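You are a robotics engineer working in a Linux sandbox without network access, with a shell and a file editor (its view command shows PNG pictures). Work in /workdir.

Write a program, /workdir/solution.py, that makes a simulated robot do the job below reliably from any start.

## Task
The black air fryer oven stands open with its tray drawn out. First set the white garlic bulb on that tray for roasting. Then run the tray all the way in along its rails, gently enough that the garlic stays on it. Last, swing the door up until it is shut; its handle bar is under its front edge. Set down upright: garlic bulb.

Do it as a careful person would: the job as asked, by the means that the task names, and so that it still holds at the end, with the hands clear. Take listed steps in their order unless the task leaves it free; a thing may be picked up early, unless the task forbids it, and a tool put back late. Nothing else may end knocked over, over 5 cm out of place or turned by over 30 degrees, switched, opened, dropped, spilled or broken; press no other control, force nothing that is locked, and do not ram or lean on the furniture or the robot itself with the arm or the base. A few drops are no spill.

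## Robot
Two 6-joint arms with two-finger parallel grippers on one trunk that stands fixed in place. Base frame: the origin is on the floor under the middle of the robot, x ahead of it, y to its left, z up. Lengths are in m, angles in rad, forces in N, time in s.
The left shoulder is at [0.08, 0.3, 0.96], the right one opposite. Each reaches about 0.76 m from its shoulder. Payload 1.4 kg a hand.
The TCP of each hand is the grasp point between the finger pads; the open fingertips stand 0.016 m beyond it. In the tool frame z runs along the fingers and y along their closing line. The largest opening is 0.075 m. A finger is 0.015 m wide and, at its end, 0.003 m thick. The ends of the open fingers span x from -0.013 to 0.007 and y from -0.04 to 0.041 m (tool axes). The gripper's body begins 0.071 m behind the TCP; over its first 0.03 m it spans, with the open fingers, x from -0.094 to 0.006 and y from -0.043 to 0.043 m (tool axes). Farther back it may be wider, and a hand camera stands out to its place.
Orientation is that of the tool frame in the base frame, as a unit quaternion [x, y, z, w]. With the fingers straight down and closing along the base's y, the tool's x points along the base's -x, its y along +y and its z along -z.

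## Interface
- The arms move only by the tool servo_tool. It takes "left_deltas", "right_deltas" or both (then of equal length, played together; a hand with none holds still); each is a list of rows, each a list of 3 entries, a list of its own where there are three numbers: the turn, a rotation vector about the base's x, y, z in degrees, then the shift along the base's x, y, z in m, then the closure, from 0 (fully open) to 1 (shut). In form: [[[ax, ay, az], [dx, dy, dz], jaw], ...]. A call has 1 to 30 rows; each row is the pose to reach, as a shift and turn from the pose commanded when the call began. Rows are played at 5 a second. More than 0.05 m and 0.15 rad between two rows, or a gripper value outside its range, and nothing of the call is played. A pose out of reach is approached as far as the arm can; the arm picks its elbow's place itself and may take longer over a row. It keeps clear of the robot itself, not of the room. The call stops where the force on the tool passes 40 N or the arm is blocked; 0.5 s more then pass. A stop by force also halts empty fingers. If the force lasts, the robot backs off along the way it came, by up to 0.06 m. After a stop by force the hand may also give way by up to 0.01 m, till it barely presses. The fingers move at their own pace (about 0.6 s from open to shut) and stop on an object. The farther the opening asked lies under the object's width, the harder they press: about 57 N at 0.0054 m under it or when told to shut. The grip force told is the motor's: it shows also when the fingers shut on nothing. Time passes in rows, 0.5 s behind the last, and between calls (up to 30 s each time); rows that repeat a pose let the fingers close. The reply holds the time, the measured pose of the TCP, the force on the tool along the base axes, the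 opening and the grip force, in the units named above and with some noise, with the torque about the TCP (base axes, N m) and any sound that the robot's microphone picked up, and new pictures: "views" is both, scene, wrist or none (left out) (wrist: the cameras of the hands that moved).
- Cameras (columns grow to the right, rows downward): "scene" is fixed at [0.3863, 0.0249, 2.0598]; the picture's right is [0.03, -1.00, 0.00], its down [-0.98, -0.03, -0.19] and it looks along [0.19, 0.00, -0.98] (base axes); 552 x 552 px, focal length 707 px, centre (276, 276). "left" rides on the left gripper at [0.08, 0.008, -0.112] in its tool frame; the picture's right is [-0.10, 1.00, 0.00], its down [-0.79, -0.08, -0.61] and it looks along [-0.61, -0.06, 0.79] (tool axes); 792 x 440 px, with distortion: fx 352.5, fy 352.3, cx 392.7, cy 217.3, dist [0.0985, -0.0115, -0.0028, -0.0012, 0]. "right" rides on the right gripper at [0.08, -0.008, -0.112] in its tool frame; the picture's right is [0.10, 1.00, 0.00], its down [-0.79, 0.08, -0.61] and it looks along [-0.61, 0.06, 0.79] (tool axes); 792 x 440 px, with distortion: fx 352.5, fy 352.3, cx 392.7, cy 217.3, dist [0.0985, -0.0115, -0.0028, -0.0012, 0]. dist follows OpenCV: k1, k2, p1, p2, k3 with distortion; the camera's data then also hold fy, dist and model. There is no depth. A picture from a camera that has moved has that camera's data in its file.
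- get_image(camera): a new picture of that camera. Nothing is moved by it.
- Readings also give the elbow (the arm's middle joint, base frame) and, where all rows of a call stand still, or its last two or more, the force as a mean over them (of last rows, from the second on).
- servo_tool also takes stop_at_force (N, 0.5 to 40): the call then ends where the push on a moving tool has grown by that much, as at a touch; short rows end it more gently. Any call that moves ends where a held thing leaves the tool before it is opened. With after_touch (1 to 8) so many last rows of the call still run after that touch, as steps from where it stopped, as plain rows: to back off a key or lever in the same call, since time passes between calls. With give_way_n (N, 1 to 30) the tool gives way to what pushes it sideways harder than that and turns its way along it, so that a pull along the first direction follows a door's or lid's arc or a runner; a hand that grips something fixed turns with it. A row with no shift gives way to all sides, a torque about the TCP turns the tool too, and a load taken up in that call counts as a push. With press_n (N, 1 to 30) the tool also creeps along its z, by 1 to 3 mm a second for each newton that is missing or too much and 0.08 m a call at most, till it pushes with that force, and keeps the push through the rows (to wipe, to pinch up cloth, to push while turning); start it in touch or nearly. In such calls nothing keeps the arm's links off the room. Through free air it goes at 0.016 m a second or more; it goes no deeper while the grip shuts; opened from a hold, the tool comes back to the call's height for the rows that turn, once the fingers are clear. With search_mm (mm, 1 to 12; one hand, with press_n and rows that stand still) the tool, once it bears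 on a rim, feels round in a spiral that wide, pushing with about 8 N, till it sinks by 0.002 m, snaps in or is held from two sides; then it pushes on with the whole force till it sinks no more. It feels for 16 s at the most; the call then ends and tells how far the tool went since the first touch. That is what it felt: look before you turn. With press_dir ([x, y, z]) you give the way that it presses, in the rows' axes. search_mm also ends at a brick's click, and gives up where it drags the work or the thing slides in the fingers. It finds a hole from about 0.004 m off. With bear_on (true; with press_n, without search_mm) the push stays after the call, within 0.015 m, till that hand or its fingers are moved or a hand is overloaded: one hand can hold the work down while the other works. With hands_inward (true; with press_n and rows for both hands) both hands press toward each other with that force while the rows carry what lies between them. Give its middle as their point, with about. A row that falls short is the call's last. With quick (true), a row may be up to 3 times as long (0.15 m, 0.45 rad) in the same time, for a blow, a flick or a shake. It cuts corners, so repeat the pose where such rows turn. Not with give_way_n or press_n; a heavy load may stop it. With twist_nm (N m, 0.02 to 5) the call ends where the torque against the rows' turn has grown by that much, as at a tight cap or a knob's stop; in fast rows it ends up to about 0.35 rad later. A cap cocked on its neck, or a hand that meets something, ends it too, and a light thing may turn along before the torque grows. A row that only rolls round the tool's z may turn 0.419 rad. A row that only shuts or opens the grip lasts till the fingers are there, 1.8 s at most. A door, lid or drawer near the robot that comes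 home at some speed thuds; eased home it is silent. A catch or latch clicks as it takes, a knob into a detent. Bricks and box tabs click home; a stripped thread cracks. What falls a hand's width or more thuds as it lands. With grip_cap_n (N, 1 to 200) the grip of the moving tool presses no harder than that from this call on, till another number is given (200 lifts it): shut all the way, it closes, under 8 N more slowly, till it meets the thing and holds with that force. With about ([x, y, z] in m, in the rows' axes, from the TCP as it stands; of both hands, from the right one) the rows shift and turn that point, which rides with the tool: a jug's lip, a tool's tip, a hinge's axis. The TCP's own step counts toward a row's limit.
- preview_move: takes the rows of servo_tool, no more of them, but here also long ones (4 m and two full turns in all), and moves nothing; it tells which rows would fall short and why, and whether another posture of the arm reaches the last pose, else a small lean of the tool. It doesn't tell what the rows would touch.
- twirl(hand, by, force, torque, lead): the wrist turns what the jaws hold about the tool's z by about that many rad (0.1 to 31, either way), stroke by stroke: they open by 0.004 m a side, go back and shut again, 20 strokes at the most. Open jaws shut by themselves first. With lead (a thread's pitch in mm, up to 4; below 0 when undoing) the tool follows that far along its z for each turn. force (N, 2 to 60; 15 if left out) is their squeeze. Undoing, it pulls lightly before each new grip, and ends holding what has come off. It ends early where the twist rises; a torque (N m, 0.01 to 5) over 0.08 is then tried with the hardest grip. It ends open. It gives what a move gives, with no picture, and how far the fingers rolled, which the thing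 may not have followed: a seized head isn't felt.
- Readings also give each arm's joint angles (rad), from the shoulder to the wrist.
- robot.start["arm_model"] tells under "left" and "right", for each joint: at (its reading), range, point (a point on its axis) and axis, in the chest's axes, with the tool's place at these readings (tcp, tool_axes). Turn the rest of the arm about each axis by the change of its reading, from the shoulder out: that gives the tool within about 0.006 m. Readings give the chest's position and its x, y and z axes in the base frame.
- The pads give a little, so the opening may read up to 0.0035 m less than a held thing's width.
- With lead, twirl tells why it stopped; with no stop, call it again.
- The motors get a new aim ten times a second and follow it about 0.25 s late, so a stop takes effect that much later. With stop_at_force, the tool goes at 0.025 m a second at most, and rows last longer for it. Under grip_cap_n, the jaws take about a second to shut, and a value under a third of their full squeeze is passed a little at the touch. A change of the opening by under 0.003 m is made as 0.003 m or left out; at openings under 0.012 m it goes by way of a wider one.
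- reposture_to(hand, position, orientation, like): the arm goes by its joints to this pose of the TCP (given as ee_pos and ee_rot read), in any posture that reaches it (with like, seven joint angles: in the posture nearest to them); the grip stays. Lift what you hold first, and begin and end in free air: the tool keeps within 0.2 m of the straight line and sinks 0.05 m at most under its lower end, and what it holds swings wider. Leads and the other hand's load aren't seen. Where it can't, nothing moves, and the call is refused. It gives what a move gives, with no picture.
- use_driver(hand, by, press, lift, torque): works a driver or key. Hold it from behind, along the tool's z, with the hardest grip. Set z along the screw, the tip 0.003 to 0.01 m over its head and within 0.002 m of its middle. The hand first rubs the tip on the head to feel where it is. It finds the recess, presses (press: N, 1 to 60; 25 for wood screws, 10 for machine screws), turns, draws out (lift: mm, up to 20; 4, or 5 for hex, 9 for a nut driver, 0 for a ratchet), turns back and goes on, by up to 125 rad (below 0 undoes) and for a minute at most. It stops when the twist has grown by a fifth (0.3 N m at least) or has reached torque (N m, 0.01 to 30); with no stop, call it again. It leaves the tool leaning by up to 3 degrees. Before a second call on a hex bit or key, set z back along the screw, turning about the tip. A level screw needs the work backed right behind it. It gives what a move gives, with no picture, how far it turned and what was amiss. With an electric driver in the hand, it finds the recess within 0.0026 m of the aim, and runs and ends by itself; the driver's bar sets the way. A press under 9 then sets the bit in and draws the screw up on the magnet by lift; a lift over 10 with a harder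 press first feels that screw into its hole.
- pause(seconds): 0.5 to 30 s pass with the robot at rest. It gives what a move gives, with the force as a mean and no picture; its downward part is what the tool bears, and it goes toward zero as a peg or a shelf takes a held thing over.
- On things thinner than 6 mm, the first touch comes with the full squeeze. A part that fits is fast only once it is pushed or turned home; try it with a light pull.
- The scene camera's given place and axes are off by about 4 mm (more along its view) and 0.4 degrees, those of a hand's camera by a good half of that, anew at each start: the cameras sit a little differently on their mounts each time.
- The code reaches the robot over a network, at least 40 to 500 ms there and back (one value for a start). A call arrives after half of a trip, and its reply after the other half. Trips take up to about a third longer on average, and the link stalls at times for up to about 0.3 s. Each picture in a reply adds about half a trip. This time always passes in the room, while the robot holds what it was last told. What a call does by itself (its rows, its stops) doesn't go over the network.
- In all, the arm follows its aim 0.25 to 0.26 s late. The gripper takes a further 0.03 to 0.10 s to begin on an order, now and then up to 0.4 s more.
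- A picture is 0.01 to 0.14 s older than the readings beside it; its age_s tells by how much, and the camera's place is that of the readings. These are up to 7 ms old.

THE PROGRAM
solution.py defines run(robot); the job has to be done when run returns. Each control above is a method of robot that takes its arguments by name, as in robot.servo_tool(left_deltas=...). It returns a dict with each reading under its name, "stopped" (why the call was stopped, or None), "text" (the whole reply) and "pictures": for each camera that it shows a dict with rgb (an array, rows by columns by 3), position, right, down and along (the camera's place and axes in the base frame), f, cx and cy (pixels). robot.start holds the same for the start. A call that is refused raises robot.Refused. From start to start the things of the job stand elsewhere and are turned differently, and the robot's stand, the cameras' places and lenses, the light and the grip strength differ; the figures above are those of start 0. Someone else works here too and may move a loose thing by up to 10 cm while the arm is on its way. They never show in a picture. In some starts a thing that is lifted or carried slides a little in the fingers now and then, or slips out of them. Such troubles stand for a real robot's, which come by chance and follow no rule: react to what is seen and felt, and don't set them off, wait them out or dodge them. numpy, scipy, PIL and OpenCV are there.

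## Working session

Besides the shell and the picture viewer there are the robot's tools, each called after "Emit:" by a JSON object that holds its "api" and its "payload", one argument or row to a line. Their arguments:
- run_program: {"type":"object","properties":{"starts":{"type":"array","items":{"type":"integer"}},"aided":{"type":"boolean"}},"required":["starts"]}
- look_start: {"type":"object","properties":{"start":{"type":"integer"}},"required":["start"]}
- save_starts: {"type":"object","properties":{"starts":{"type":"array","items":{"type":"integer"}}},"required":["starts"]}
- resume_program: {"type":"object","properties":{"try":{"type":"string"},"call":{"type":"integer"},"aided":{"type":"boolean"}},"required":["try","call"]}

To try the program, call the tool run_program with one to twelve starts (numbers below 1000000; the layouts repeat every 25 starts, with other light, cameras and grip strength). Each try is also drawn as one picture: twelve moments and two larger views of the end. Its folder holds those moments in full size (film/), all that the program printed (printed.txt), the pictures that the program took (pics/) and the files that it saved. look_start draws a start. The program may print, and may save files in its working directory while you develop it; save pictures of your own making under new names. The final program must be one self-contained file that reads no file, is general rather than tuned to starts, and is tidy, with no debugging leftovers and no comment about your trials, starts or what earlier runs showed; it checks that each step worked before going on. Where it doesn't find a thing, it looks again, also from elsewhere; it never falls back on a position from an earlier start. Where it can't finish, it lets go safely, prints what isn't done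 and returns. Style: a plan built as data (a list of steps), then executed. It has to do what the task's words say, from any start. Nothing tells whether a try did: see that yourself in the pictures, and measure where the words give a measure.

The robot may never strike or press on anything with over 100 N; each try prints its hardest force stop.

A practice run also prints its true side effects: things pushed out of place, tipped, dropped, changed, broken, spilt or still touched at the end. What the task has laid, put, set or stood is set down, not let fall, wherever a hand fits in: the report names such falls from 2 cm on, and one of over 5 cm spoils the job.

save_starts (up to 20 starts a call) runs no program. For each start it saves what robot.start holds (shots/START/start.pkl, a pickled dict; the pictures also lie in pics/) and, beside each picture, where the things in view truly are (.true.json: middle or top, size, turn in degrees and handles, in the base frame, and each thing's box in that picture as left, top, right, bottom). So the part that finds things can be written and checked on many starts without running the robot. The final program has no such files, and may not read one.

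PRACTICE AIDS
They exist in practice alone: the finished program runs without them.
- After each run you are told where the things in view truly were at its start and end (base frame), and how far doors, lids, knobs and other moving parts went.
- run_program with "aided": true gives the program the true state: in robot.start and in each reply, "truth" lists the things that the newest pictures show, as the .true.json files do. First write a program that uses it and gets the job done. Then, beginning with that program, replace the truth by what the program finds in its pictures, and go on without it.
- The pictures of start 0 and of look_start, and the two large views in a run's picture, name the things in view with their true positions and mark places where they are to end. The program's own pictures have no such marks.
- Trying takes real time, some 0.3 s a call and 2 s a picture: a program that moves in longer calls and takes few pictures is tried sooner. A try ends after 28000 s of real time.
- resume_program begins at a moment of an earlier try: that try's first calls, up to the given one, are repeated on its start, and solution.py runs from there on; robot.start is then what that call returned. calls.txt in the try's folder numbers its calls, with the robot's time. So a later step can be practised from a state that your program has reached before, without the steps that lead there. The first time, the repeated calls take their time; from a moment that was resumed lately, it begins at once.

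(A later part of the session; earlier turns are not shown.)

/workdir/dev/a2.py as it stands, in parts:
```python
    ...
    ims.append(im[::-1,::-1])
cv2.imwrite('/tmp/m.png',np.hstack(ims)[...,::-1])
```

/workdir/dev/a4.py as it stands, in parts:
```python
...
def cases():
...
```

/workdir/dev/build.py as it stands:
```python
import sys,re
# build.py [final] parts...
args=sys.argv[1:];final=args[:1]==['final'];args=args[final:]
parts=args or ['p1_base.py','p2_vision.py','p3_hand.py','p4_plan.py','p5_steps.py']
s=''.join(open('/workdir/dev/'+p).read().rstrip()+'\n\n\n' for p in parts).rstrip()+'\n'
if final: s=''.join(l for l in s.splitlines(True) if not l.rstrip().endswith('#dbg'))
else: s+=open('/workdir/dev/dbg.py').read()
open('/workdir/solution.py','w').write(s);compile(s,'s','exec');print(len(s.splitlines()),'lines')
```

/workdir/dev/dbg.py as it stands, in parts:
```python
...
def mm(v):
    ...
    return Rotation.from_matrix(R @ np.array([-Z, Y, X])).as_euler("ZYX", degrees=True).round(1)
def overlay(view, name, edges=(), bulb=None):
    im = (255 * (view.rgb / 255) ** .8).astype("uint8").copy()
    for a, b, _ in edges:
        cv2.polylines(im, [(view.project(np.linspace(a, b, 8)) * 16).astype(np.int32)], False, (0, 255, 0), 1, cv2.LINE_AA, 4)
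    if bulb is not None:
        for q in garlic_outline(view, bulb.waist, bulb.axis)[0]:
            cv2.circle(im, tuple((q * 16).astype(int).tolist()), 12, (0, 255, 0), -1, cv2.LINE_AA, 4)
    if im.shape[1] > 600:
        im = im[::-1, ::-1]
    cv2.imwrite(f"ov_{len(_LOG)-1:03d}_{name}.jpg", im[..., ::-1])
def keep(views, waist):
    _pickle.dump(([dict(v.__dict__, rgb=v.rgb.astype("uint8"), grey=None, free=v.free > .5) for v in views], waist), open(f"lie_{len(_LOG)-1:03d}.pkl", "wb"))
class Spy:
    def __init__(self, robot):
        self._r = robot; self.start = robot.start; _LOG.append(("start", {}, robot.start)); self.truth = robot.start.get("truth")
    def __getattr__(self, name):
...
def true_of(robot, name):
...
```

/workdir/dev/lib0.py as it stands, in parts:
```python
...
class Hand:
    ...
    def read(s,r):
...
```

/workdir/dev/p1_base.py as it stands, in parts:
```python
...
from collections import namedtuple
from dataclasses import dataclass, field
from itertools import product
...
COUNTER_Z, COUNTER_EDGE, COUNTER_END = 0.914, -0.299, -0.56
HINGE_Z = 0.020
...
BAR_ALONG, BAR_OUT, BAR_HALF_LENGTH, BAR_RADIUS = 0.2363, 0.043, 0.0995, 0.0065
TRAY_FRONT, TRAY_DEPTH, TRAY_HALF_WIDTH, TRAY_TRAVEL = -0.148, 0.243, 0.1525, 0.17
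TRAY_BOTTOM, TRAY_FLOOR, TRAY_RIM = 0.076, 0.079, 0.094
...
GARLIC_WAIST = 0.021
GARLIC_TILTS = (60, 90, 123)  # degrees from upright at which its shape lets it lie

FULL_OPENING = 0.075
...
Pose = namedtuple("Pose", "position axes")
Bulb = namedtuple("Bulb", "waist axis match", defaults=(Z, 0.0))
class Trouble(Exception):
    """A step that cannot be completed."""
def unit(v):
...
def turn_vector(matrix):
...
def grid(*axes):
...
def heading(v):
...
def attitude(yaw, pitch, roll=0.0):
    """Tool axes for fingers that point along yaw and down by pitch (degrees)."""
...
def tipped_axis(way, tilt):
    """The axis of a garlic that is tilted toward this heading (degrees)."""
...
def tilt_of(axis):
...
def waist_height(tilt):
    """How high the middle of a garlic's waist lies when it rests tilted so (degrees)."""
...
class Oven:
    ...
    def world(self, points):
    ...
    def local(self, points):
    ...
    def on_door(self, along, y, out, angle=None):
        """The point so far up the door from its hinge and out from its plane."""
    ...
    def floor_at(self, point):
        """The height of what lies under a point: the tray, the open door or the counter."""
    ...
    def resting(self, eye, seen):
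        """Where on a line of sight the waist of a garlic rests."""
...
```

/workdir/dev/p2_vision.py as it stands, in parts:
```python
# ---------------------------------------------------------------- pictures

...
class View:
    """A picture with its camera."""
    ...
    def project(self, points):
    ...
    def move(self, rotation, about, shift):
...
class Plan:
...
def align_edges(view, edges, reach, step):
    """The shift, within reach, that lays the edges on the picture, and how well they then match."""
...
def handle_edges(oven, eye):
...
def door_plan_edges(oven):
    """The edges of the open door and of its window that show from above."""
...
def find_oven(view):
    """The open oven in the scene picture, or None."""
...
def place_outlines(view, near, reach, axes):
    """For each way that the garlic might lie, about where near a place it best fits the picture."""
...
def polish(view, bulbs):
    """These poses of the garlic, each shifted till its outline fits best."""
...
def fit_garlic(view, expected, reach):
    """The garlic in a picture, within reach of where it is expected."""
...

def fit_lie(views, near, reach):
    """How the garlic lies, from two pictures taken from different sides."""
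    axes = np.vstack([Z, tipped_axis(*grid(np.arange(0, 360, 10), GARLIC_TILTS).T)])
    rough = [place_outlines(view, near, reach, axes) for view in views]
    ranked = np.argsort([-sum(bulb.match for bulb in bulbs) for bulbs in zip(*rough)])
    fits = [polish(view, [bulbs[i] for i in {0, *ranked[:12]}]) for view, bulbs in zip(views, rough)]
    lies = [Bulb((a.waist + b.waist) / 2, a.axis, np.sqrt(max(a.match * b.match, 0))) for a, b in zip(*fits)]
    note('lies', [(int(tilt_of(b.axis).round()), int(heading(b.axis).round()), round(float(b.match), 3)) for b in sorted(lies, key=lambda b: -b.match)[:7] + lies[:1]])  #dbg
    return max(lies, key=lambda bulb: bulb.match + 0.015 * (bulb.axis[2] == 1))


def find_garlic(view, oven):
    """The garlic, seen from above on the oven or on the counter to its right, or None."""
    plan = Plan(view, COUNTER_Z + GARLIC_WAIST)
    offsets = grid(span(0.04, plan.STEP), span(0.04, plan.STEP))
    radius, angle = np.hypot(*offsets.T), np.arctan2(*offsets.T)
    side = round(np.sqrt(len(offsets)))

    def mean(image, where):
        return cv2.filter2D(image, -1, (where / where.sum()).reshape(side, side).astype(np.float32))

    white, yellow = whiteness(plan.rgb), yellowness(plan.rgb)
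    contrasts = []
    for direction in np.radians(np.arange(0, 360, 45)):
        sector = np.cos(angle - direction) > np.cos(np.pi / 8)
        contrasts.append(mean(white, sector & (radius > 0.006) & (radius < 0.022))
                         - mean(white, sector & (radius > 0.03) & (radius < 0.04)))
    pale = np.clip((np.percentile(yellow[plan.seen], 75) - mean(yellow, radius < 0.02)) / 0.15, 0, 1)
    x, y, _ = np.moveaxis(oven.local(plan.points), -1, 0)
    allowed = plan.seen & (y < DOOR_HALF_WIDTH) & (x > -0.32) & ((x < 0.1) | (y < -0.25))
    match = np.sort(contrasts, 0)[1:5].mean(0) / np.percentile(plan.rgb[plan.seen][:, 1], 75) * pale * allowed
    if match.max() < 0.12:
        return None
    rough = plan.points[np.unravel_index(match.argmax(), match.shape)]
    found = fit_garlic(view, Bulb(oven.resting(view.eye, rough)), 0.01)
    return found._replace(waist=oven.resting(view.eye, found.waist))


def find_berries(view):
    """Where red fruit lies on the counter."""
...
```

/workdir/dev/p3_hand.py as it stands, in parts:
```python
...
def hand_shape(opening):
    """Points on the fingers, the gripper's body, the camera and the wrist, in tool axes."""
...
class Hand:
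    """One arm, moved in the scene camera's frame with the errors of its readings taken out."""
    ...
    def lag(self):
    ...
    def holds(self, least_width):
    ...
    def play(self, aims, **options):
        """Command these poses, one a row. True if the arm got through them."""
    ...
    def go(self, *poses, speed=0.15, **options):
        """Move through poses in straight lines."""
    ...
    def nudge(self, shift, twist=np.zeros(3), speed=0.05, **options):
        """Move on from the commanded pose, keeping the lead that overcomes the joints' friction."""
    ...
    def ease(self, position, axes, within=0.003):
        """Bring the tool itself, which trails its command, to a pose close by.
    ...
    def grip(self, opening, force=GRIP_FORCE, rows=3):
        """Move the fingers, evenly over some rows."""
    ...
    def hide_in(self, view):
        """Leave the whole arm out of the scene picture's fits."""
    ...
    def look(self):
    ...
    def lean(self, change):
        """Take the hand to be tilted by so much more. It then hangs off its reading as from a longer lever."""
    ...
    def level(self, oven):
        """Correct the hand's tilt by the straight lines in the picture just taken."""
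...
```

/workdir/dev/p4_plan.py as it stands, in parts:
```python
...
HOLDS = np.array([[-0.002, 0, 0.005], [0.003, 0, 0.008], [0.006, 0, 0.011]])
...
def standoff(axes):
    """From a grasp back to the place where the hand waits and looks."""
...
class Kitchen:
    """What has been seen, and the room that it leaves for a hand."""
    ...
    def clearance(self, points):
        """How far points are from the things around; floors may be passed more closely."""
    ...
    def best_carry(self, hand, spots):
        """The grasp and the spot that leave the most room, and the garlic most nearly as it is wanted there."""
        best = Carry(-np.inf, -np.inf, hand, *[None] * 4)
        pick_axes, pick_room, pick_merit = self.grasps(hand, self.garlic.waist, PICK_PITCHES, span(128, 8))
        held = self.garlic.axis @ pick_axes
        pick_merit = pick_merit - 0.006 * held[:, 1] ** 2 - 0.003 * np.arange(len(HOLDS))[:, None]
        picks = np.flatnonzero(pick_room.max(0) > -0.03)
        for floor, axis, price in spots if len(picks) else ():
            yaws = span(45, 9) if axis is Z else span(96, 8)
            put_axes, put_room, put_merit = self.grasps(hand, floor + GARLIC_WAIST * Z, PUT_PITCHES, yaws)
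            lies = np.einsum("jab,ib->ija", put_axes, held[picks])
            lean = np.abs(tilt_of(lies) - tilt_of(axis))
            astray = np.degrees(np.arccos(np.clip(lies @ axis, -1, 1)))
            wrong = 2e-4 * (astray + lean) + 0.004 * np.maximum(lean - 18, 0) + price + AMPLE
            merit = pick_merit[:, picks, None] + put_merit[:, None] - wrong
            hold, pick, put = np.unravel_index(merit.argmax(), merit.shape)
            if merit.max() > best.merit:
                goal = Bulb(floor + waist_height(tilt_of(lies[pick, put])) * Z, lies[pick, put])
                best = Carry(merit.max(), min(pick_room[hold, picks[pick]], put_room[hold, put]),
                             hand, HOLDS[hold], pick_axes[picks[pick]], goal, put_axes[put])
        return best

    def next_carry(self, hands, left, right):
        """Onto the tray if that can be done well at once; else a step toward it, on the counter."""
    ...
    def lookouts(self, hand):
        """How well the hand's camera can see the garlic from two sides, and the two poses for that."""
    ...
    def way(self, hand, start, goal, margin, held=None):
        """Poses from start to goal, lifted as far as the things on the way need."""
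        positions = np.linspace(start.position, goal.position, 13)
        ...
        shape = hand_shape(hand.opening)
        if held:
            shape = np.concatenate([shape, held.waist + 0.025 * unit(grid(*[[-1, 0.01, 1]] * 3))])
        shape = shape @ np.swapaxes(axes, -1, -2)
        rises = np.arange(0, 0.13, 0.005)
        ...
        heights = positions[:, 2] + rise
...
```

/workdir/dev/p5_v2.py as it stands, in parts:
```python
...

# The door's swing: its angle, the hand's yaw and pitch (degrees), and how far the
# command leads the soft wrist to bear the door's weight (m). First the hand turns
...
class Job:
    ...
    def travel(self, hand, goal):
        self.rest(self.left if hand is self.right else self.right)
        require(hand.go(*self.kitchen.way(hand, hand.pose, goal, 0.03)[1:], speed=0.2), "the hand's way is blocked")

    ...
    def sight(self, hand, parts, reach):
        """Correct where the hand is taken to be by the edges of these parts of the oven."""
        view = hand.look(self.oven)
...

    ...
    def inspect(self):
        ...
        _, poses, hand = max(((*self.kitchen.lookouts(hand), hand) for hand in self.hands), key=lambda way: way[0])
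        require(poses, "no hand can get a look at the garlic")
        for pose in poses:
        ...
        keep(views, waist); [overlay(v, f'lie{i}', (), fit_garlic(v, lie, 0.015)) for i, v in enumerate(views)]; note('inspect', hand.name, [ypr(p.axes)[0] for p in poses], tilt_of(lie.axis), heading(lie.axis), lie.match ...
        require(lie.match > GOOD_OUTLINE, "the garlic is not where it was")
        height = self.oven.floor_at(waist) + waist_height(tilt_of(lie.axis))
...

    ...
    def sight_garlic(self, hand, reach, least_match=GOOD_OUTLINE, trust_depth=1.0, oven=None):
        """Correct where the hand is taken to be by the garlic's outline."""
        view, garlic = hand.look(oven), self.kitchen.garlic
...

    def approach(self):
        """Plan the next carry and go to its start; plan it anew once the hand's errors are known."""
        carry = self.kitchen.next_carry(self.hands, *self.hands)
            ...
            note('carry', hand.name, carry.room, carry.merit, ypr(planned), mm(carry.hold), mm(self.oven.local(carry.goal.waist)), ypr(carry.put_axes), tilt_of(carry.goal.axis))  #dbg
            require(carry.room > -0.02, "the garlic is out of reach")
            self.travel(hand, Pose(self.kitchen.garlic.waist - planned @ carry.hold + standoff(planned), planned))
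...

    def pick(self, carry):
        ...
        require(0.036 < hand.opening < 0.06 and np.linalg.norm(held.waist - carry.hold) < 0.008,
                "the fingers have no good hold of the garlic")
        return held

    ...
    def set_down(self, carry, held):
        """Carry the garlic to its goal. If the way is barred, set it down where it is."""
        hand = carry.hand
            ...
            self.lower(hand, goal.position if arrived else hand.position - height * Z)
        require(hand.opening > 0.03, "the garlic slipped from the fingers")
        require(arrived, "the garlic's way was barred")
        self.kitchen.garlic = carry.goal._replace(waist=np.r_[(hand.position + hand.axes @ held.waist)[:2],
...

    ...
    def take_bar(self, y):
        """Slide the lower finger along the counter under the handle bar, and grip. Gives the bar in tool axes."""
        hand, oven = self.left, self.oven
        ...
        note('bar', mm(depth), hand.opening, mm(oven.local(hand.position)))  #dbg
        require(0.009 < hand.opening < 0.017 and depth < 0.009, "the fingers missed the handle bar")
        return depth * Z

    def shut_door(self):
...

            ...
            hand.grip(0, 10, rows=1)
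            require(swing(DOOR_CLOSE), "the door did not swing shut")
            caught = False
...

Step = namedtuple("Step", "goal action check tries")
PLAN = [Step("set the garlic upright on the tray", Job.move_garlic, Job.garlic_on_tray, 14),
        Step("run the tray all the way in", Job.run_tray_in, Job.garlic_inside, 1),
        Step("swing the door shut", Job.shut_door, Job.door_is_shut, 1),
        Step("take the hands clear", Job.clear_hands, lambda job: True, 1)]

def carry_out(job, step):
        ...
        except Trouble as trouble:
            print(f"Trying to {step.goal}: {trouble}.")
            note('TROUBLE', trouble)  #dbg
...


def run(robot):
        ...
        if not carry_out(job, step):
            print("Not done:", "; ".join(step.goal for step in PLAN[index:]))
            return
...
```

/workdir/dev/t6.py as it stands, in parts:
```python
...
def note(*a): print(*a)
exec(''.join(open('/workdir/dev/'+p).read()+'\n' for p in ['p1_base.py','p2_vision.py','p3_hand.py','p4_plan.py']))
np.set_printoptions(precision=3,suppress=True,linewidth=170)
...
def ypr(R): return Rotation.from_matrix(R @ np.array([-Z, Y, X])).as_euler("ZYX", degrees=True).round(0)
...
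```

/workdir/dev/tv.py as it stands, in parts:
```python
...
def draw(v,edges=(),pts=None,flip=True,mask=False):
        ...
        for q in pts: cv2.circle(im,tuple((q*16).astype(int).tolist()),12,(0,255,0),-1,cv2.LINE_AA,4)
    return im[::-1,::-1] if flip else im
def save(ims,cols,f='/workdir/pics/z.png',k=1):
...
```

```bash
cd /workdir/dev; cat > a5.py <<'EOF'
from a4 import *
exec(open('dbg.py').read().split('def overlay')[1].split('def keep')[0].join(['def overlay','']).replace('cv2.imwrite(f"ov_{len(_LOG)-1:03d}_{name}.jpg", im[..., ::-1])','return im'))
rows=[]
for d,i,T,V,S,w in cases():
    if not T['tilt']: continue
    axes=np.vstack([Z,tipped_axis(*grid(np.arange(0,360,10),(60,75,90,105,123)).T)])
    views=V+[S];t0=time.time()
    rough=[place_outlines(v,w,0.028 if v is not S else 0.008,axes) for v in views]
    M=np.array([[b.match for b in r] for r in rough]);rk=np.argsort(-M[:2].sum(0))[:16]
    P=[polish(v,[r[k] for k in rk]) for v,r in zip(views,rough)];PM=np.array([[b.match for b in p] for p in P])
    print(d,i,T['tilt'],round(time.time()-t0))
    for name,sc in (('rough2',M[:2,rk].mean(0)),('two',np.sqrt(PM[0]*PM[1])),('three',PM.prod(0)**(1/3))):
        o=np.argsort(-sc)[:5];print('  ',name,[(int(round(tilt_of(axes[rk[k]]))),int(round(heading(axes[rk[k]]))),round(float(sc[k]),3)) for k in o])
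    k=o[0];row=[]
    for v,p in zip(views,P):
        c=v.project(p[k].waist).astype(int);im=overlay(v,'',(),p[k]);h=70 if v is not S else 28
        if v is not S: c=np.array([791,439])-c
        row.append(cv2.resize(np.ascontiguousarray(im[c[1]-h:c[1]+h,c[0]-h:c[0]+h]),(260,260),interpolation=cv2.INTER_CUBIC))
    rows.append(np.vstack(row))
cv2.imwrite('/tmp/m.png',np.hstack(rows)[...,::-1])
EOF
python3 a5.py
```

```text
/011_start1 157 123 7
   rough2 [(123, -150, 0.675), (123, -140, 0.632), (123, -160, 0.619), (60, 180, 0.617), (75, 180, 0.61)]
   two [(123, -150, 0.644), (123, -140, 0.566), (123, -160, 0.544), (60, 180, 0.542), (105, 0, 0.538)]
   three [(123, -150, 0.667), (123, -140, 0.601), (123, -160, 0.592), (60, 180, 0.589), (123, 0, 0.574)]
/012_start7 55 60 8
   rough2 [(123, -10, 0.63), (123, 0, 0.629), (60, 180, 0.629), (105, -10, 0.626), (105, 0, 0.622)]
   two [(60, 180, 0.593), (123, -10, 0.587), (123, 0, 0.58), (75, 180, 0.572), (105, 0, 0.572)]
   three [(60, 180, 0.625), (123, -10, 0.613), (123, 0, 0.605), (123, -20, 0.597), (75, 180, 0.594)]
/013_start7 48 60 8
   rough2 [(123, 0, 0.604), (75, -110, 0.602), (60, -170, 0.6), (123, -10, 0.6), (60, 180, 0.599)]
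   two [(123, 0, 0.56), (60, 180, 0.559), (60, -170, 0.548), (123, 10, 0.546), (123, -10, 0.534)]
   three [(60, 180, 0.596), (123, 0, 0.592), (60, -170, 0.589), (123, 10, 0.581), (123, -10, 0.575)]
/013_start7 78 60 7
   rough2 [(60, -60, 0.584), (60, -50, 0.576), (60, -70, 0.556), (123, 0, 0.556), (123, -10, 0.556)]
   two [(60, -60, 0.539), (60, -50, 0.521), (123, -10, 0.509), (60, -70, 0.501), (123, 0, 0.494)]
   three [(60, -60, 0.591), (60, -50, 0.568), (123, -10, 0.551), (60, -70, 0.549), (60, 170, 0.535)]
/013_start7 129 123 7
   rough2 [(123, 0, 0.644), (123, 20, 0.643), (105, 0, 0.637), (123, 10, 0.633), (123, 30, 0.63)]
   two [(123, 20, 0.609), (123, 10, 0.607), (123, 0, 0.605), (105, 10, 0.579), (105, 0, 0.579)]
   three [(123, 20, 0.635), (123, 10, 0.629), (123, 0, 0.627), (123, 30, 0.603), (123, -10, 0.602)]
/013_start7 166 105 7
   rough2 [(105, 110, 0.615), (90, 150, 0.6), (90, 140, 0.598), (105, 120, 0.585), (90, 130, 0.58)]
   two [(105, 110, 0.583), (90, 150, 0.55), (90, 140, 0.539), (105, 120, 0.525), (105, 100, 0.518)]
   three [(105, 110, 0.624), (105, 100, 0.565), (105, 120, 0.564), (90, 150, 0.553), (123, -20, 0.552)]
```

View /tmp/m.png

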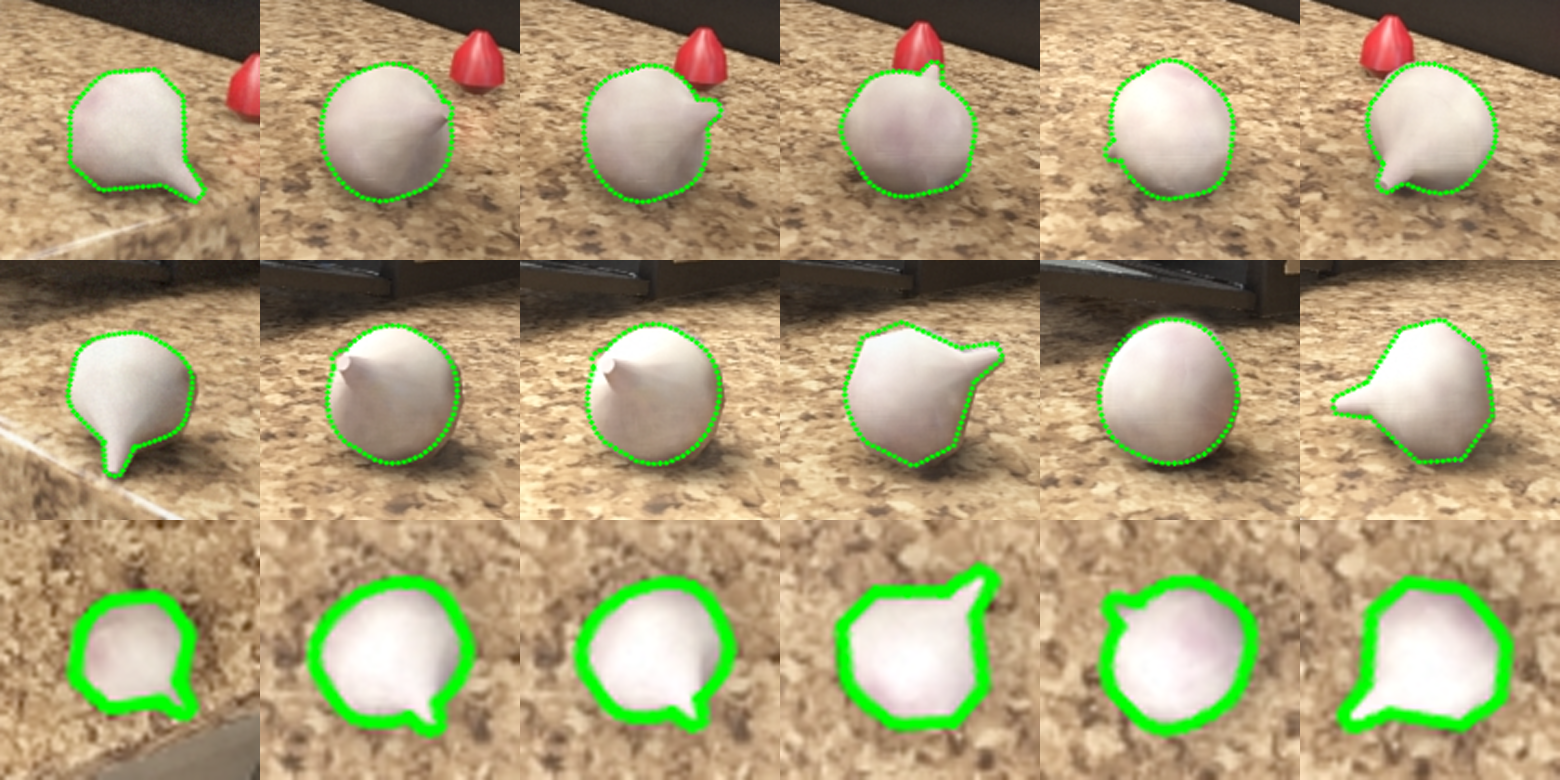

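```bash
cd /workdir/dev; python3 - <<'EOF'
p=open('p1_base.py').read()
p=p.replace("GARLIC_TILTS = (60, 90, 123)  # degrees from upright at which its shape lets it lie","GARLIC_TILTS = np.arange(60, 125, 16)  # degrees from upright: from lying on its belly to leaning on its stem")
open('p1_base.py','w').write(p)

p=open('p2_vision.py').read()
a=p.index('def fit_lie');b=p.index('def find_garlic')
p=p[:a]+'''def fit_lie(views, near, reach):
    """How the garlic lies, from pictures taken from different sides; where, by the first of them."""
    axes = np.vstack([Z, tipped_axis(*grid(np.arange(0, 360, 10), GARLIC_TILTS).T)])
    rough = [place_outlines(view, near, reach, axes) for view in views]
    ranked = np.argsort([-sum(bulb.match for bulb in bulbs) for bulbs in zip(*rough)])
    fits = [polish(view, [bulbs[i] for i in {0, *ranked[:12]}]) for view, bulbs in zip(views, rough)]
    lies = [bulbs[0]._replace(match=np.prod([max(bulb.match, 0) for bulb in bulbs]) ** (1 / len(views)))
            for bulbs in zip(*fits)]
    note('lies', [(int(tilt_of(b.axis).round()), int(heading(b.axis).round()), round(float(b.match), 3)) for b in sorted(lies, key=lambda b: -b.match)[:4] + lies[:1]])  #dbg
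    return max(lies, key=lambda bulb: bulb.match + 0.015 * (bulb.axis[2] == 1))


'''+p[b:]
open('p2_vision.py','w').write(p)

p=open('p4_plan.py').read()
p=p.replace('''        pick_merit = pick_merit - 0.006 * held[:, 1] ** 2 - 0.003 * np.arange(len(HOLDS))[:, None]
''','''        swing = np.linalg.norm(turn_vector(pick_axes @ hand.axes.T), axis=1)
        pick_merit -= 0.006 * held[:, 1] ** 2 + 0.008 * np.clip(swing, 0.1, 0.4) + HOLDS[:, 2:] - HOLDS[0, 2]
''')
open('p4_plan.py','w').write(p)

p=open('dbg.py').read()
p=p.replace("self._r = robot;","self._r = robot; self.Refused = robot.Refused;")
open('dbg.py','w').write(p)
EOF
cat > p5_steps.py <<'EOF'
# ---------------------------------------------------------------- the job

GOOD_OUTLINE, GOOD_EDGES = 0.32, 0.4
GARLIC_WIDTH, BAR_WIDTH = 0.036, 0.009  # the least openings at which the fingers hold them
FINGERTIP = 0.016 * Z

# The door's swing: its angle, the hand's yaw and pitch (degrees), and how far the
# command leads the soft wrist to bear the door's weight (m). First the hand turns
# with the bar; then it lets the bar pivot in a light grip and comes level.
DOOR_LIFT = [(79, 0, 26, 0.04), (73, 0, 32, 0.045), (65, 0, 39, 0.045), (57, 0, 46, 0.045), (52, 0, 50, 0.045)]
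DOOR_CLOSE = [(54, 0, 35, 0.025), (54, 0, 20, 0.025), (54, -3, 8, 0.03), (46, -6, 6, 0.05), (38, -9, 4, 0.045),
              (30, -12, 2, 0.035), (22, -15, 0, 0.025), (14, -15, 0, 0.015), (6, -15, 0, 0.005), (2, -15, 0, 0)]
DOOR_LOWER = [(14, -15, 0, 0.01), (30, -12, 2, 0.02), (46, -6, 6, 0.025), (58, 0, 15, 0.025), (70, 0, 22, 0.02),
              (82, 0, 25, 0)]


def require(condition, complaint):
    if not condition:
        raise Trouble(complaint)


class Job:
    def __init__(self, robot):
        self.robot = robot  #dbg
        self.hands = self.left, self.right = Hand(robot, "left"), Hand(robot, "right")
        self.kitchen = Kitchen()
        self.maybe_tipped = False

    @property
    def oven(self):
        return self.kitchen.oven

    # ---- moving and looking

    def rest(self, hand):
        goal = Pose(np.array([0.33, 0.93 * hand.column[1], 1.03]), attitude(0, 45))
        if np.linalg.norm(hand.position - goal.position) > 0.04:
            hand.go(*(self.kitchen.way(hand, hand.pose, goal, 0.02)[1:] if self.oven else [goal]), speed=0.2)

    def clear_hands(self):
        for hand in self.hands:
            self.rest(hand)

    def travel(self, hand, goal):
        self.rest(self.left if hand is self.right else self.right)
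        require(hand.go(*self.kitchen.way(hand, hand.pose, goal, 0.03)[1:], speed=0.2), "the hand's way is blocked")

    def overviews(self):
        """Pictures of the counter from above: the scene camera's, then, if more are wanted, each hand's."""
        self.clear_hands()
        self.right.play([self.right.aim], views="scene")
        view = View(self.right.reply["pictures"]["scene"])
        for hand in self.hands:
            hand.hide_in(view)
        yield view
        for hand in (self.right, self.left):
            hand.go((np.array([0.46, 0.55 * hand.column[1], 1.15]), attitude(0, 95)))
            hand.look()
            view = hand.level(self.oven or Oven(X))
            self.rest(hand)
            yield view

    def survey(self):
        """Find the things. Gives the picture that shows the garlic."""
        for view in self.overviews():
            self.kitchen.oven = self.oven or find_oven(view)
            garlic = self.oven and find_garlic(view, self.oven)
            overlay(view, 'survey', door_plan_edges(self.oven) if self.oven else (), garlic); note('survey', self.oven and (mm(self.oven.origin), np.degrees(self.oven.yaw).round(1)), garlic and mm(garlic.waist), garlic and garlic.match, true_of(self.robot, 'garlic'))  #dbg
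            if garlic and garlic.match > GOOD_OUTLINE:
                self.kitchen.garlic, self.kitchen.berries = garlic, find_berries(view)
                return view
        raise Trouble(f"the {'garlic' if self.oven else 'oven'} is nowhere in sight")

    def view_garlic(self, hand):
        """A picture of the garlic, with the hand's tilt corrected: roughly by how high
        the garlic seems to lie, then finely by the straight lines around it."""
        garlic = self.kitchen.garlic
        seen = fit_garlic(hand.look(), garlic, 0.05)
        note('rough', mm(seen.waist - garlic.waist), seen.match)  #dbg
        if seen.match > GOOD_OUTLINE:
            outward = unit((garlic.waist - hand.column) * [1, 1, 0])
            hand.lean(np.cross(Z, outward) * (seen.waist - garlic.waist)[2] / 0.27)
        note('leaned', np.degrees(hand.tilt).round(1))  #dbg
        return hand.level(self.oven)

    def inspect(self):
        """Find the garlic, and see from above and from two sides how it lies."""
        views = [self.survey()]
        _, poses, hand = max(((*self.kitchen.lookouts(hand), hand) for hand in self.hands), key=lambda way: way[0])
        require(poses, "no hand can get a look at the garlic")
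        for pose in poses:
            self.travel(hand, pose)
            views.append(self.view_garlic(hand))
        lie = fit_lie(views, self.kitchen.garlic.waist, 0.028)
        keep(views, self.kitchen.garlic.waist); [overlay(v, f'lie{i}', (), fit_garlic(v, lie._replace(waist=self.kitchen.garlic.waist), 0.028)) for i, v in enumerate(views)]; note('inspect', hand.name, [int(ypr(p.axes)[0]) for p in poses], tilt_of(lie.axis), heading(lie.axis), lie.match, true_of(self.robot, 'garlic'))  #dbg
        require(lie.match > 0.42, "the garlic is not where it was")
        waist = self.oven.resting(views[0].eye, lie.waist)
        self.kitchen.garlic = Bulb(waist + (waist_height(tilt_of(lie.axis)) - GARLIC_WAIST) * Z, lie.axis)

    def sight_garlic(self, hand, view, reach):
        """Correct where the hand is taken to be by the garlic's outline."""
        seen = fit_garlic(view, self.kitchen.garlic, reach)
        miss = seen.waist - self.kitchen.garlic.waist
        overlay(view, 'pick', (), seen); note('pick', hand.name, 'tilt', np.degrees(hand.tilt).round(1), 'miss', mm(miss), 'off', mm(hand.offset - miss), seen.match, ypr(hand.axes), true_of(self.robot, 'garlic'))  #dbg
        require(seen.match > GOOD_OUTLINE and np.linalg.norm(miss) < reach + 0.005, "the garlic is not where it was")
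        hand.offset = hand.offset - miss

    def sight_oven(self, hand, parts, reach):
        """Correct where the hand is taken to be by the edges of these parts of the oven."""
        hand.look()
        view = hand.level(self.oven)
        edges = [edge for part in parts for edge in part(self.oven, view.eye)]
        shift, match = align_edges(view, edges, (reach,) * 3, reach / 8)
        view.move(np.eye(3), view.eye, -shift); overlay(view, 'sight', edges); note('sight', 'tilt', np.degrees(hand.tilt).round(1), 'off', mm(hand.offset - shift), 'shift', mm(shift), match)  #dbg
        require(match > GOOD_EDGES, "the oven's edges are not where they should be")
        hand.offset = hand.offset - shift

    # ---- the garlic

    def approach(self):
        """Plan the next carry and go to its start; plan it anew once the hand's errors are known."""
        carry = self.kitchen.next_carry(self.hands, *self.hands)
        for _ in range(3):
            hand, planned = carry.hand, carry.pick_axes
            require(carry.room > -0.02, "the garlic is out of reach")
            note('carry', hand.name, carry.room, carry.merit, ypr(planned), mm(carry.hold), mm(self.oven.local(carry.goal.waist)), ypr(carry.put_axes), tilt_of(carry.goal.axis))  #dbg
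            self.travel(hand, Pose(self.kitchen.garlic.waist - planned @ carry.hold + standoff(planned), planned))
            self.sight_garlic(hand, self.view_garlic(hand), 0.028)
            carry = self.kitchen.next_carry([hand], *self.hands)
            if carry.room > -0.01 and np.linalg.norm(turn_vector(carry.pick_axes @ planned.T)) < 0.2:
                note('carry!', hand.name, carry.room, carry.merit, ypr(carry.pick_axes), mm(carry.hold), mm(self.oven.local(carry.goal.waist)), ypr(carry.put_axes), tilt_of(carry.goal.axis))  #dbg
                return carry
        raise Trouble("no way to take the garlic was found")

    def pick(self, carry):
        """Close in on the garlic by sight and grip it. Gives the garlic's waist in tool axes."""
        hand, axes, waist = carry.hand, carry.pick_axes, self.kitchen.garlic.waist
        grasp = waist - axes @ carry.hold
        hand.ease(grasp + 0.45 * standoff(axes), axes, 0.009)
        self.sight_garlic(hand, hand.look(), 0.01)
        hand.ease(grasp, axes)
        note('grasp', mm((waist - hand.position) @ hand.axes))  #dbg
        hand.grip(0, rows=1)
        held = (waist - hand.position) @ hand.axes * [1, 0, 1]
        note('gripped', mm(held), hand.opening)  #dbg
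        require(hand.holds(GARLIC_WIDTH) and hand.opening < 0.06 and np.linalg.norm(held - carry.hold) < 0.011,
                "the fingers have no good hold of the garlic")
        return held

    def lower(self, hand, position):
        """Lower the hand toward a position, and on till the garlic in it stands firm."""
        hand.nudge(position + 0.006 * Z - hand.position, speed=0.04)
        for _ in range(12):
            require(hand.holds(GARLIC_WIDTH), "the garlic slipped from the fingers")
            height = hand.position[2]
            hand.nudge(-0.004 * Z)
            note('down', mm(hand.position - position), mm(hand.lag), hand.opening)  #dbg
            if height - hand.position[2] < 0.001 and hand.lag[2] < -0.006:
                break
        hand.nudge(hand.lag * [0, 0, -0.6])

    def set_down(self, carry, held):
        """Carry the garlic to its goal. If the way is barred, set it down where it is."""
        hand = carry.hand
        goal = Pose(carry.goal.waist - carry.put_axes @ held, carry.put_axes)
        lifted, above = (Pose(position + 0.025 * Z, axes) for position, axes in (hand.pose, goal))
        arrived = hand.go(lifted, *self.kitchen.way(hand, lifted, above, 0.018, held), above, speed=0.12)
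        require(hand.holds(GARLIC_WIDTH), "the garlic slipped from the fingers")
        waist = hand.position + hand.axes @ held
        height = waist[2] - self.oven.floor_at(waist) - GARLIC_WAIST
        self.lower(hand, goal.position if arrived else hand.position - height * Z)
        require(hand.holds(GARLIC_WIDTH), "the garlic slipped from the fingers")
        require(arrived, "the garlic's way was barred")

    def move_garlic(self):
        """One carry: onto the tray, or to where it can be taken better."""
        if self.maybe_tipped:
            self.inspect()
        else:
            self.survey()
        self.maybe_tipped = True
        carry = self.approach()
        hand = carry.hand
        try:
            self.set_down(carry, self.pick(carry))
        finally:
            if hand.closure:
                hand.grip(FULL_OPENING)
            hand.go((hand.position + 0.7 * standoff(hand.axes), hand.axes), speed=0.08)
        self.kitchen.garlic, self.maybe_tipped = carry.goal, tilt_of(carry.goal.axis) > 12

    def garlic_on_tray(self):
        def on_tray():
            return self.oven.floor_at(self.kitchen.garlic.waist) > COUNTER_Z + TRAY_BOTTOM

        if on_tray():
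            self.maybe_tipped = True
            self.inspect()
        return on_tray() and tilt_of(self.kitchen.garlic.axis) < 20

    # ---- the tray

    def run_tray_in(self):
        """Push the tray by its front rim with the fingertips, slowly, till it stops."""
        hand, oven, y, inward = self.left, self.oven, 0.06, self.oven.axes @ X

        def tip_at(x, z, yaw, pitch):
            axes = attitude(yaw, pitch, -90)
            return Pose(oven.world([x, y, z]) - axes @ FINGERTIP, axes)

        def tip_x():
            return oven.local(hand.position + hand.axes @ FINGERTIP)[0]

        self.travel(hand, Pose(oven.world([-0.333, 0, 0.106]), attitude(-10, 30)))
        self.sight_oven(hand, (handle_edges, door_end_edges, tray_front_edges), 0.03)
        hand.grip(0.008, rows=1)
        try:
            hand.go(tip_at(-0.285, 0.105, -10, 22), tip_at(TRAY_FRONT - 0.037, 0.094, -10, 22))
            if oven.tray_in == 0:
                self.sight_oven(hand, (tray_front_edges,), 0.008)
            hand.ease(*tip_at(TRAY_FRONT - 0.012, 0.085, -10, 22), 0.002)
            hand.go(tip_at(TRAY_FRONT + TRAY_TRAVEL - 0.012, 0.085, -12, 12), speed=0.05)
            stalls = 0
            for _ in range(12):
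                before = tip_x()
                hand.nudge(0.003 * inward)
                stalls = stalls + 1 if tip_x() - before < 0.001 else 0
                note('push', tip_x(), mm(hand.lag))  #dbg
                if stalls >= 2 and hand.lag @ inward > 0.008:
                    break
            oven.tray_in = min(tip_x() - TRAY_FRONT, TRAY_TRAVEL)
        finally:
            hand.go(tip_at(min(tip_x(), -0.085), 0.105, -10, 15), tip_at(-0.3, 0.105, -10, 15))
            hand.grip(FULL_OPENING, rows=1)
        require(stalls >= 2 and oven.tray_in > TRAY_TRAVEL - 0.014, "the tray did not reach its stop")
        oven.tray_in = TRAY_TRAVEL

    def garlic_inside(self):
        """Whether the garlic has gone in with the tray and still stands, seen from up to three places."""
        hand, oven = self.left, self.oven
        expected = Bulb(self.kitchen.garlic.waist + TRAY_TRAVEL * oven.axes @ X)
        for yaw in (0, -15, 15):
            self.travel(hand, Pose(expected.waist + 0.07 * Z - 0.24 * attitude(yaw, 0)[:, 2], attitude(yaw, 45)))
            hand.look()
            seen = fit_garlic(hand.level(oven), expected, 0.025)
            overlay(hand.view(), 'inside', (), seen); note('inside', mm(seen.waist - expected.waist), seen.match, true_of(self.robot, 'garlic'), true_of(self.robot, 'tray'))  #dbg
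            if seen.match > GOOD_OUTLINE:
                return True
        return False

    # ---- the door

    def take_bar(self, y):
        """Slide the lower finger along the counter under the handle bar, and grip. Gives the bar in tool axes."""
        hand, oven = self.left, self.oven
        axes, opening, inward = attitude(0, 25, -90), 0.021, oven.axes @ X
        lower_tip = FINGERTIP - np.sign(axes[2, 1]) * (opening / 2 + 0.003) * Y
        hand.grip(opening, rows=1)
        hand.ease(oven.world([-0.268, y, 0.006]) - axes @ lower_tip, axes)
        hand.nudge(-0.014 * Z, speed=0.03)
        bar = oven.on_door(BAR_ALONG, y, BAR_OUT)
        for _ in range(6):
            short = (bar - hand.position - hand.axes @ lower_tip) @ inward + 0.004
            note('in', mm(oven.local(hand.position + hand.axes @ lower_tip)), mm(hand.lag))  #dbg
            if short < 0.0015 or hand.lag @ inward > 0.005:
                break
            hand.nudge((short - 0.004 if short > 0.012 else min(short, 0.003)) * inward, speed=0.03)
        hand.nudge(0.008 * inward + (0.016 - hand.lag[2]) * Z, speed=0.03)
        note('in', mm(oven.local(hand.position + hand.axes @ lower_tip)), mm(hand.lag))  #dbg
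        for force in (15, 60):
            hand.grip(0, force, rows=1)
        depth = (bar - hand.position) @ inward / (hand.axes[:, 2] @ inward)
        note('bar', mm(depth), hand.opening, mm(oven.local(hand.position)))  #dbg
        require(hand.holds(BAR_WIDTH) and hand.opening < 0.017 and depth < 0.011, "the fingers missed the handle bar")
        return depth * Z

    def shut_door(self):
        """Swing the door up by its bar and press it home. If it won't go, let it down again gently."""
        hand, oven, y, inward = self.left, self.oven, -0.005, self.oven.axes @ X

        def swing(rows):
            poses = []
            for angle, yaw, pitch, lead in rows:
                position = oven.on_door(BAR_ALONG, y, BAR_OUT, np.radians(angle)) - attitude(yaw, pitch, -90) @ bar
                up = 0.45 * Z - 0.55 * attitude(yaw, pitch)[:, 0]
                poses.append((position + lead * up, attitude(yaw, pitch - 131 * lead, -90)))
            done = hand.go(*poses, speed=0.07)
            note('swing', done, door_angle(), hand.opening, mm(hand.lag))  #dbg
            return done and hand.holds(BAR_WIDTH)

        def door_angle():
            x, _, z = oven.local(hand.position + hand.axes @ bar)
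            return np.degrees(np.arctan2(-x, z - HINGE_Z) - np.arctan2(BAR_OUT, BAR_ALONG))

        self.travel(hand, Pose(oven.world([-0.3, y, 0.07]), attitude(0, 25, -90)))
        self.sight_oven(hand, (handle_edges, door_end_edges, tray_front_edges), 0.012)
        try:
            bar = self.take_bar(y)
            raised = swing(DOOR_LIFT) and door_angle() < 62
            hand.grip(0, 10, rows=1)
            if not (raised and swing(DOOR_CLOSE) and door_angle() < 8):
                if hand.holds(BAR_WIDTH):
                    swing([row for row in DOOR_LOWER if row[0] >= min(door_angle(), 82)])
                raise Trouble("the door did not swing shut")
            caught = False
            for _ in range(10):
                hand.nudge(0.003 * inward)
                note('push', door_angle(), mm(hand.lag))  #dbg
                if caught or hand.lag @ inward > 0.012:
                    break
                caught = "click" in hand.reply["text"]
        finally:
            hand.grip(0.03, rows=1)
            hand.nudge(-0.07 * hand.axes[:, 2])
            hand.grip(FULL_OPENING, rows=1)

    def door_is_shut(self):
        """Whether the handle bar, let go of, is where a shut door has it."""
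        self.left.look()
        view, shut = self.left.level(self.oven), replace(self.oven, door=0.0)
        shift, match = align_edges(view, handle_edges(shut, view.eye), (0.02,) * 3, 0.0025)
        note('door', mm(shift), match, true_of(self.robot, 'door'))  #dbg
        if match > GOOD_EDGES and np.linalg.norm(shift) < 0.012:
            self.kitchen.oven = shut
        return self.oven is shut

    def hands_are_clear(self):
        return all(self.kitchen.clearance(hand.position + hand_shape(hand.opening) @ hand.axes.T).min() > 0.02
                   for hand in self.hands)


Step = namedtuple("Step", "goal action check tries")
PLAN = [Step("set the garlic upright on the tray", Job.move_garlic, Job.garlic_on_tray, 14),
        Step("run the tray all the way in", Job.run_tray_in, Job.garlic_inside, 2),
        Step("swing the door shut", Job.shut_door, Job.door_is_shut, 3),
        Step("take the hands clear", Job.clear_hands, Job.hands_are_clear, 2)]


def carry_out(robot, job, step):
    """Do a step, again if need be, till its check says that it has worked."""
    for _ in range(step.tries):
        try:
            step.action(job)
            if step.check(job):
                return True
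        except (Trouble, robot.Refused) as trouble:
            print(f"Trying to {step.goal}: {trouble}.")
            note('TROUBLE', trouble)  #dbg
    return False


def run(robot):
    job = Job(robot)
    for index, step in enumerate(PLAN):
        if not carry_out(robot, job, step):
            carry_out(robot, job, PLAN[-1])
            print("Not done:", "; ".join(step.goal for step in PLAN[index:-1] or [step]))
            return
    print("Done.")
EOF
sed -i 's/from dataclasses import dataclass, field/from dataclasses import dataclass, field, replace/' p1_base.py
sed -i 's/        if held:/        if held is not None:/; s/held.waist + 0.025/held + 0.025/' p4_plan.py
python3 build.py; python3 t6.py | cut -c1-170
```

```text
1268 lines
0  | r 14 [48, 42] h5>[-209, -270][22, 42] t0 | l 14 [-14, 34] h5>[-83, 50][-7, 34] t0 1s
1  | r 14 [5, 42] h5>[-209, -270][22, 42] t0 | l 14 [-14, 34] h5>[-83, 50][-7, 34] t0 1s
2  | r 14 [13, 42] h5>[-229, -270][17, 42] t0 | l 14 [-19, 32] h5>[-96, 50][-12, 34] t2 1s
3  | r 14 [17, 42] h5>[-229, -270][17, 42] t0 | l 14 [-19, 32] h5>[-96, 50][-12, 34] t2 1s
4  | l 13 [-26, 24] h5>[-68, 50][-7, 32] t8 1s
5  | r 14 [9, 42] h5>[-209, -270][22, 42] t0 | l 14 [-14, 34] h5>[-83, 50][-7, 34] t0 1s
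6  | r 11 [11, 38] h5>[-229, -270][17, 38] t0 | l 14 [-19, 32] h5>[-96, 50][-12, 34] t2 1s
7  | r 14 [18, 42] h5>[-229, -270][17, 42] t0 | l 14 [-19, 32] h5>[-96, 50][-12, 34] t2 1s
8  | r 14 [14, 42] h5>[-209, -270][22, 42] t0 | l 14 [-14, 34] h5>[-83, 50][-7, 34] t0 1s
9  | r 14 [5, 42] h5>[-229, -270][17, 42] t0 | l 14 [-19, 32] h5>[-96, 50][-12, 34] t2 1s
10  | r 14 [17, 42] h5>[-209, -270][22, 42] t0 | l 14 [-14, 34] h5>[-83, 50][-7, 34] t0 1s
11  | r 14 [16, 42] h5>[-229, -290][17, 42] t0 | l 14 [-47, 34] h5>[-53, 0][-16, 34] t0 1s
12  | r 14 [16, 42] h5>[-209, -270][22, 42] t0 | l 14 [-14, 34] h5>[-83, 50][-7, 34] t0 1s
13  | r 14 [52, 40] h5>[-96, -50][16, 36] t4 1s
14  | r 14 [4, 42] h5>[-209, -270][22, 42] t0 | l 14 [-14, 34] h5>[-83, 50][-7, 34] t0 1s
15  | r 14 [9, 42] h5>[-209, -270][22, 42] t0 | l 14 [-14, 34] h5>[-83, 50][-7, 34] t0 1s
16  | r 14 [8, 42] h5>[-229, -290][17, 42] t0 | l 14 [-47, 34] h5>[-53, 0][-16, 34] t0 1s
17  | r 14 [7, 42] h5>[-229, -270][17, 42] t0 | l 14 [-19, 32] h5>[-96, 50][-12, 34] t2 1s
18  | r 14 [4, 40] h5>[-209, -270][22, 40] t0 | l 14 [-14, 34] h5>[-83, 50][-7, 34] t0 1s
19  | r -0 [6, 30] h11>[-209, -270][22, 30] t0 | l 14 [-14, 34] h5>[-83, 50][-7, 34] t0 1s
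20  | l 14 [-41, 34] h5>[-83, 50][-7, 34] t0 0s
21  | r 14 [12, 42] h5>[-229, -250][14, 42] t0 | l 12 [-13, 24] h5>[-96, 50][-16, 34] t10 1s
22  | r 14 [2, 40] h5>[-209, -270][22, 40] t0 | l 14 [-14, 34] h5>[-83, 50][-7, 34] t0 1s
23  | r 9 [9, 38] h5>[-209, -270][22, 38] t0 | l 14 [-14, 34] h5>[-83, 50][-7, 34] t0 1s
24  | r 14 [10, 42] h5>[-229, -270][17, 42] t0 | l 14 [-19, 32] h5>[-96, 50][-12, 34] t2 1s
```

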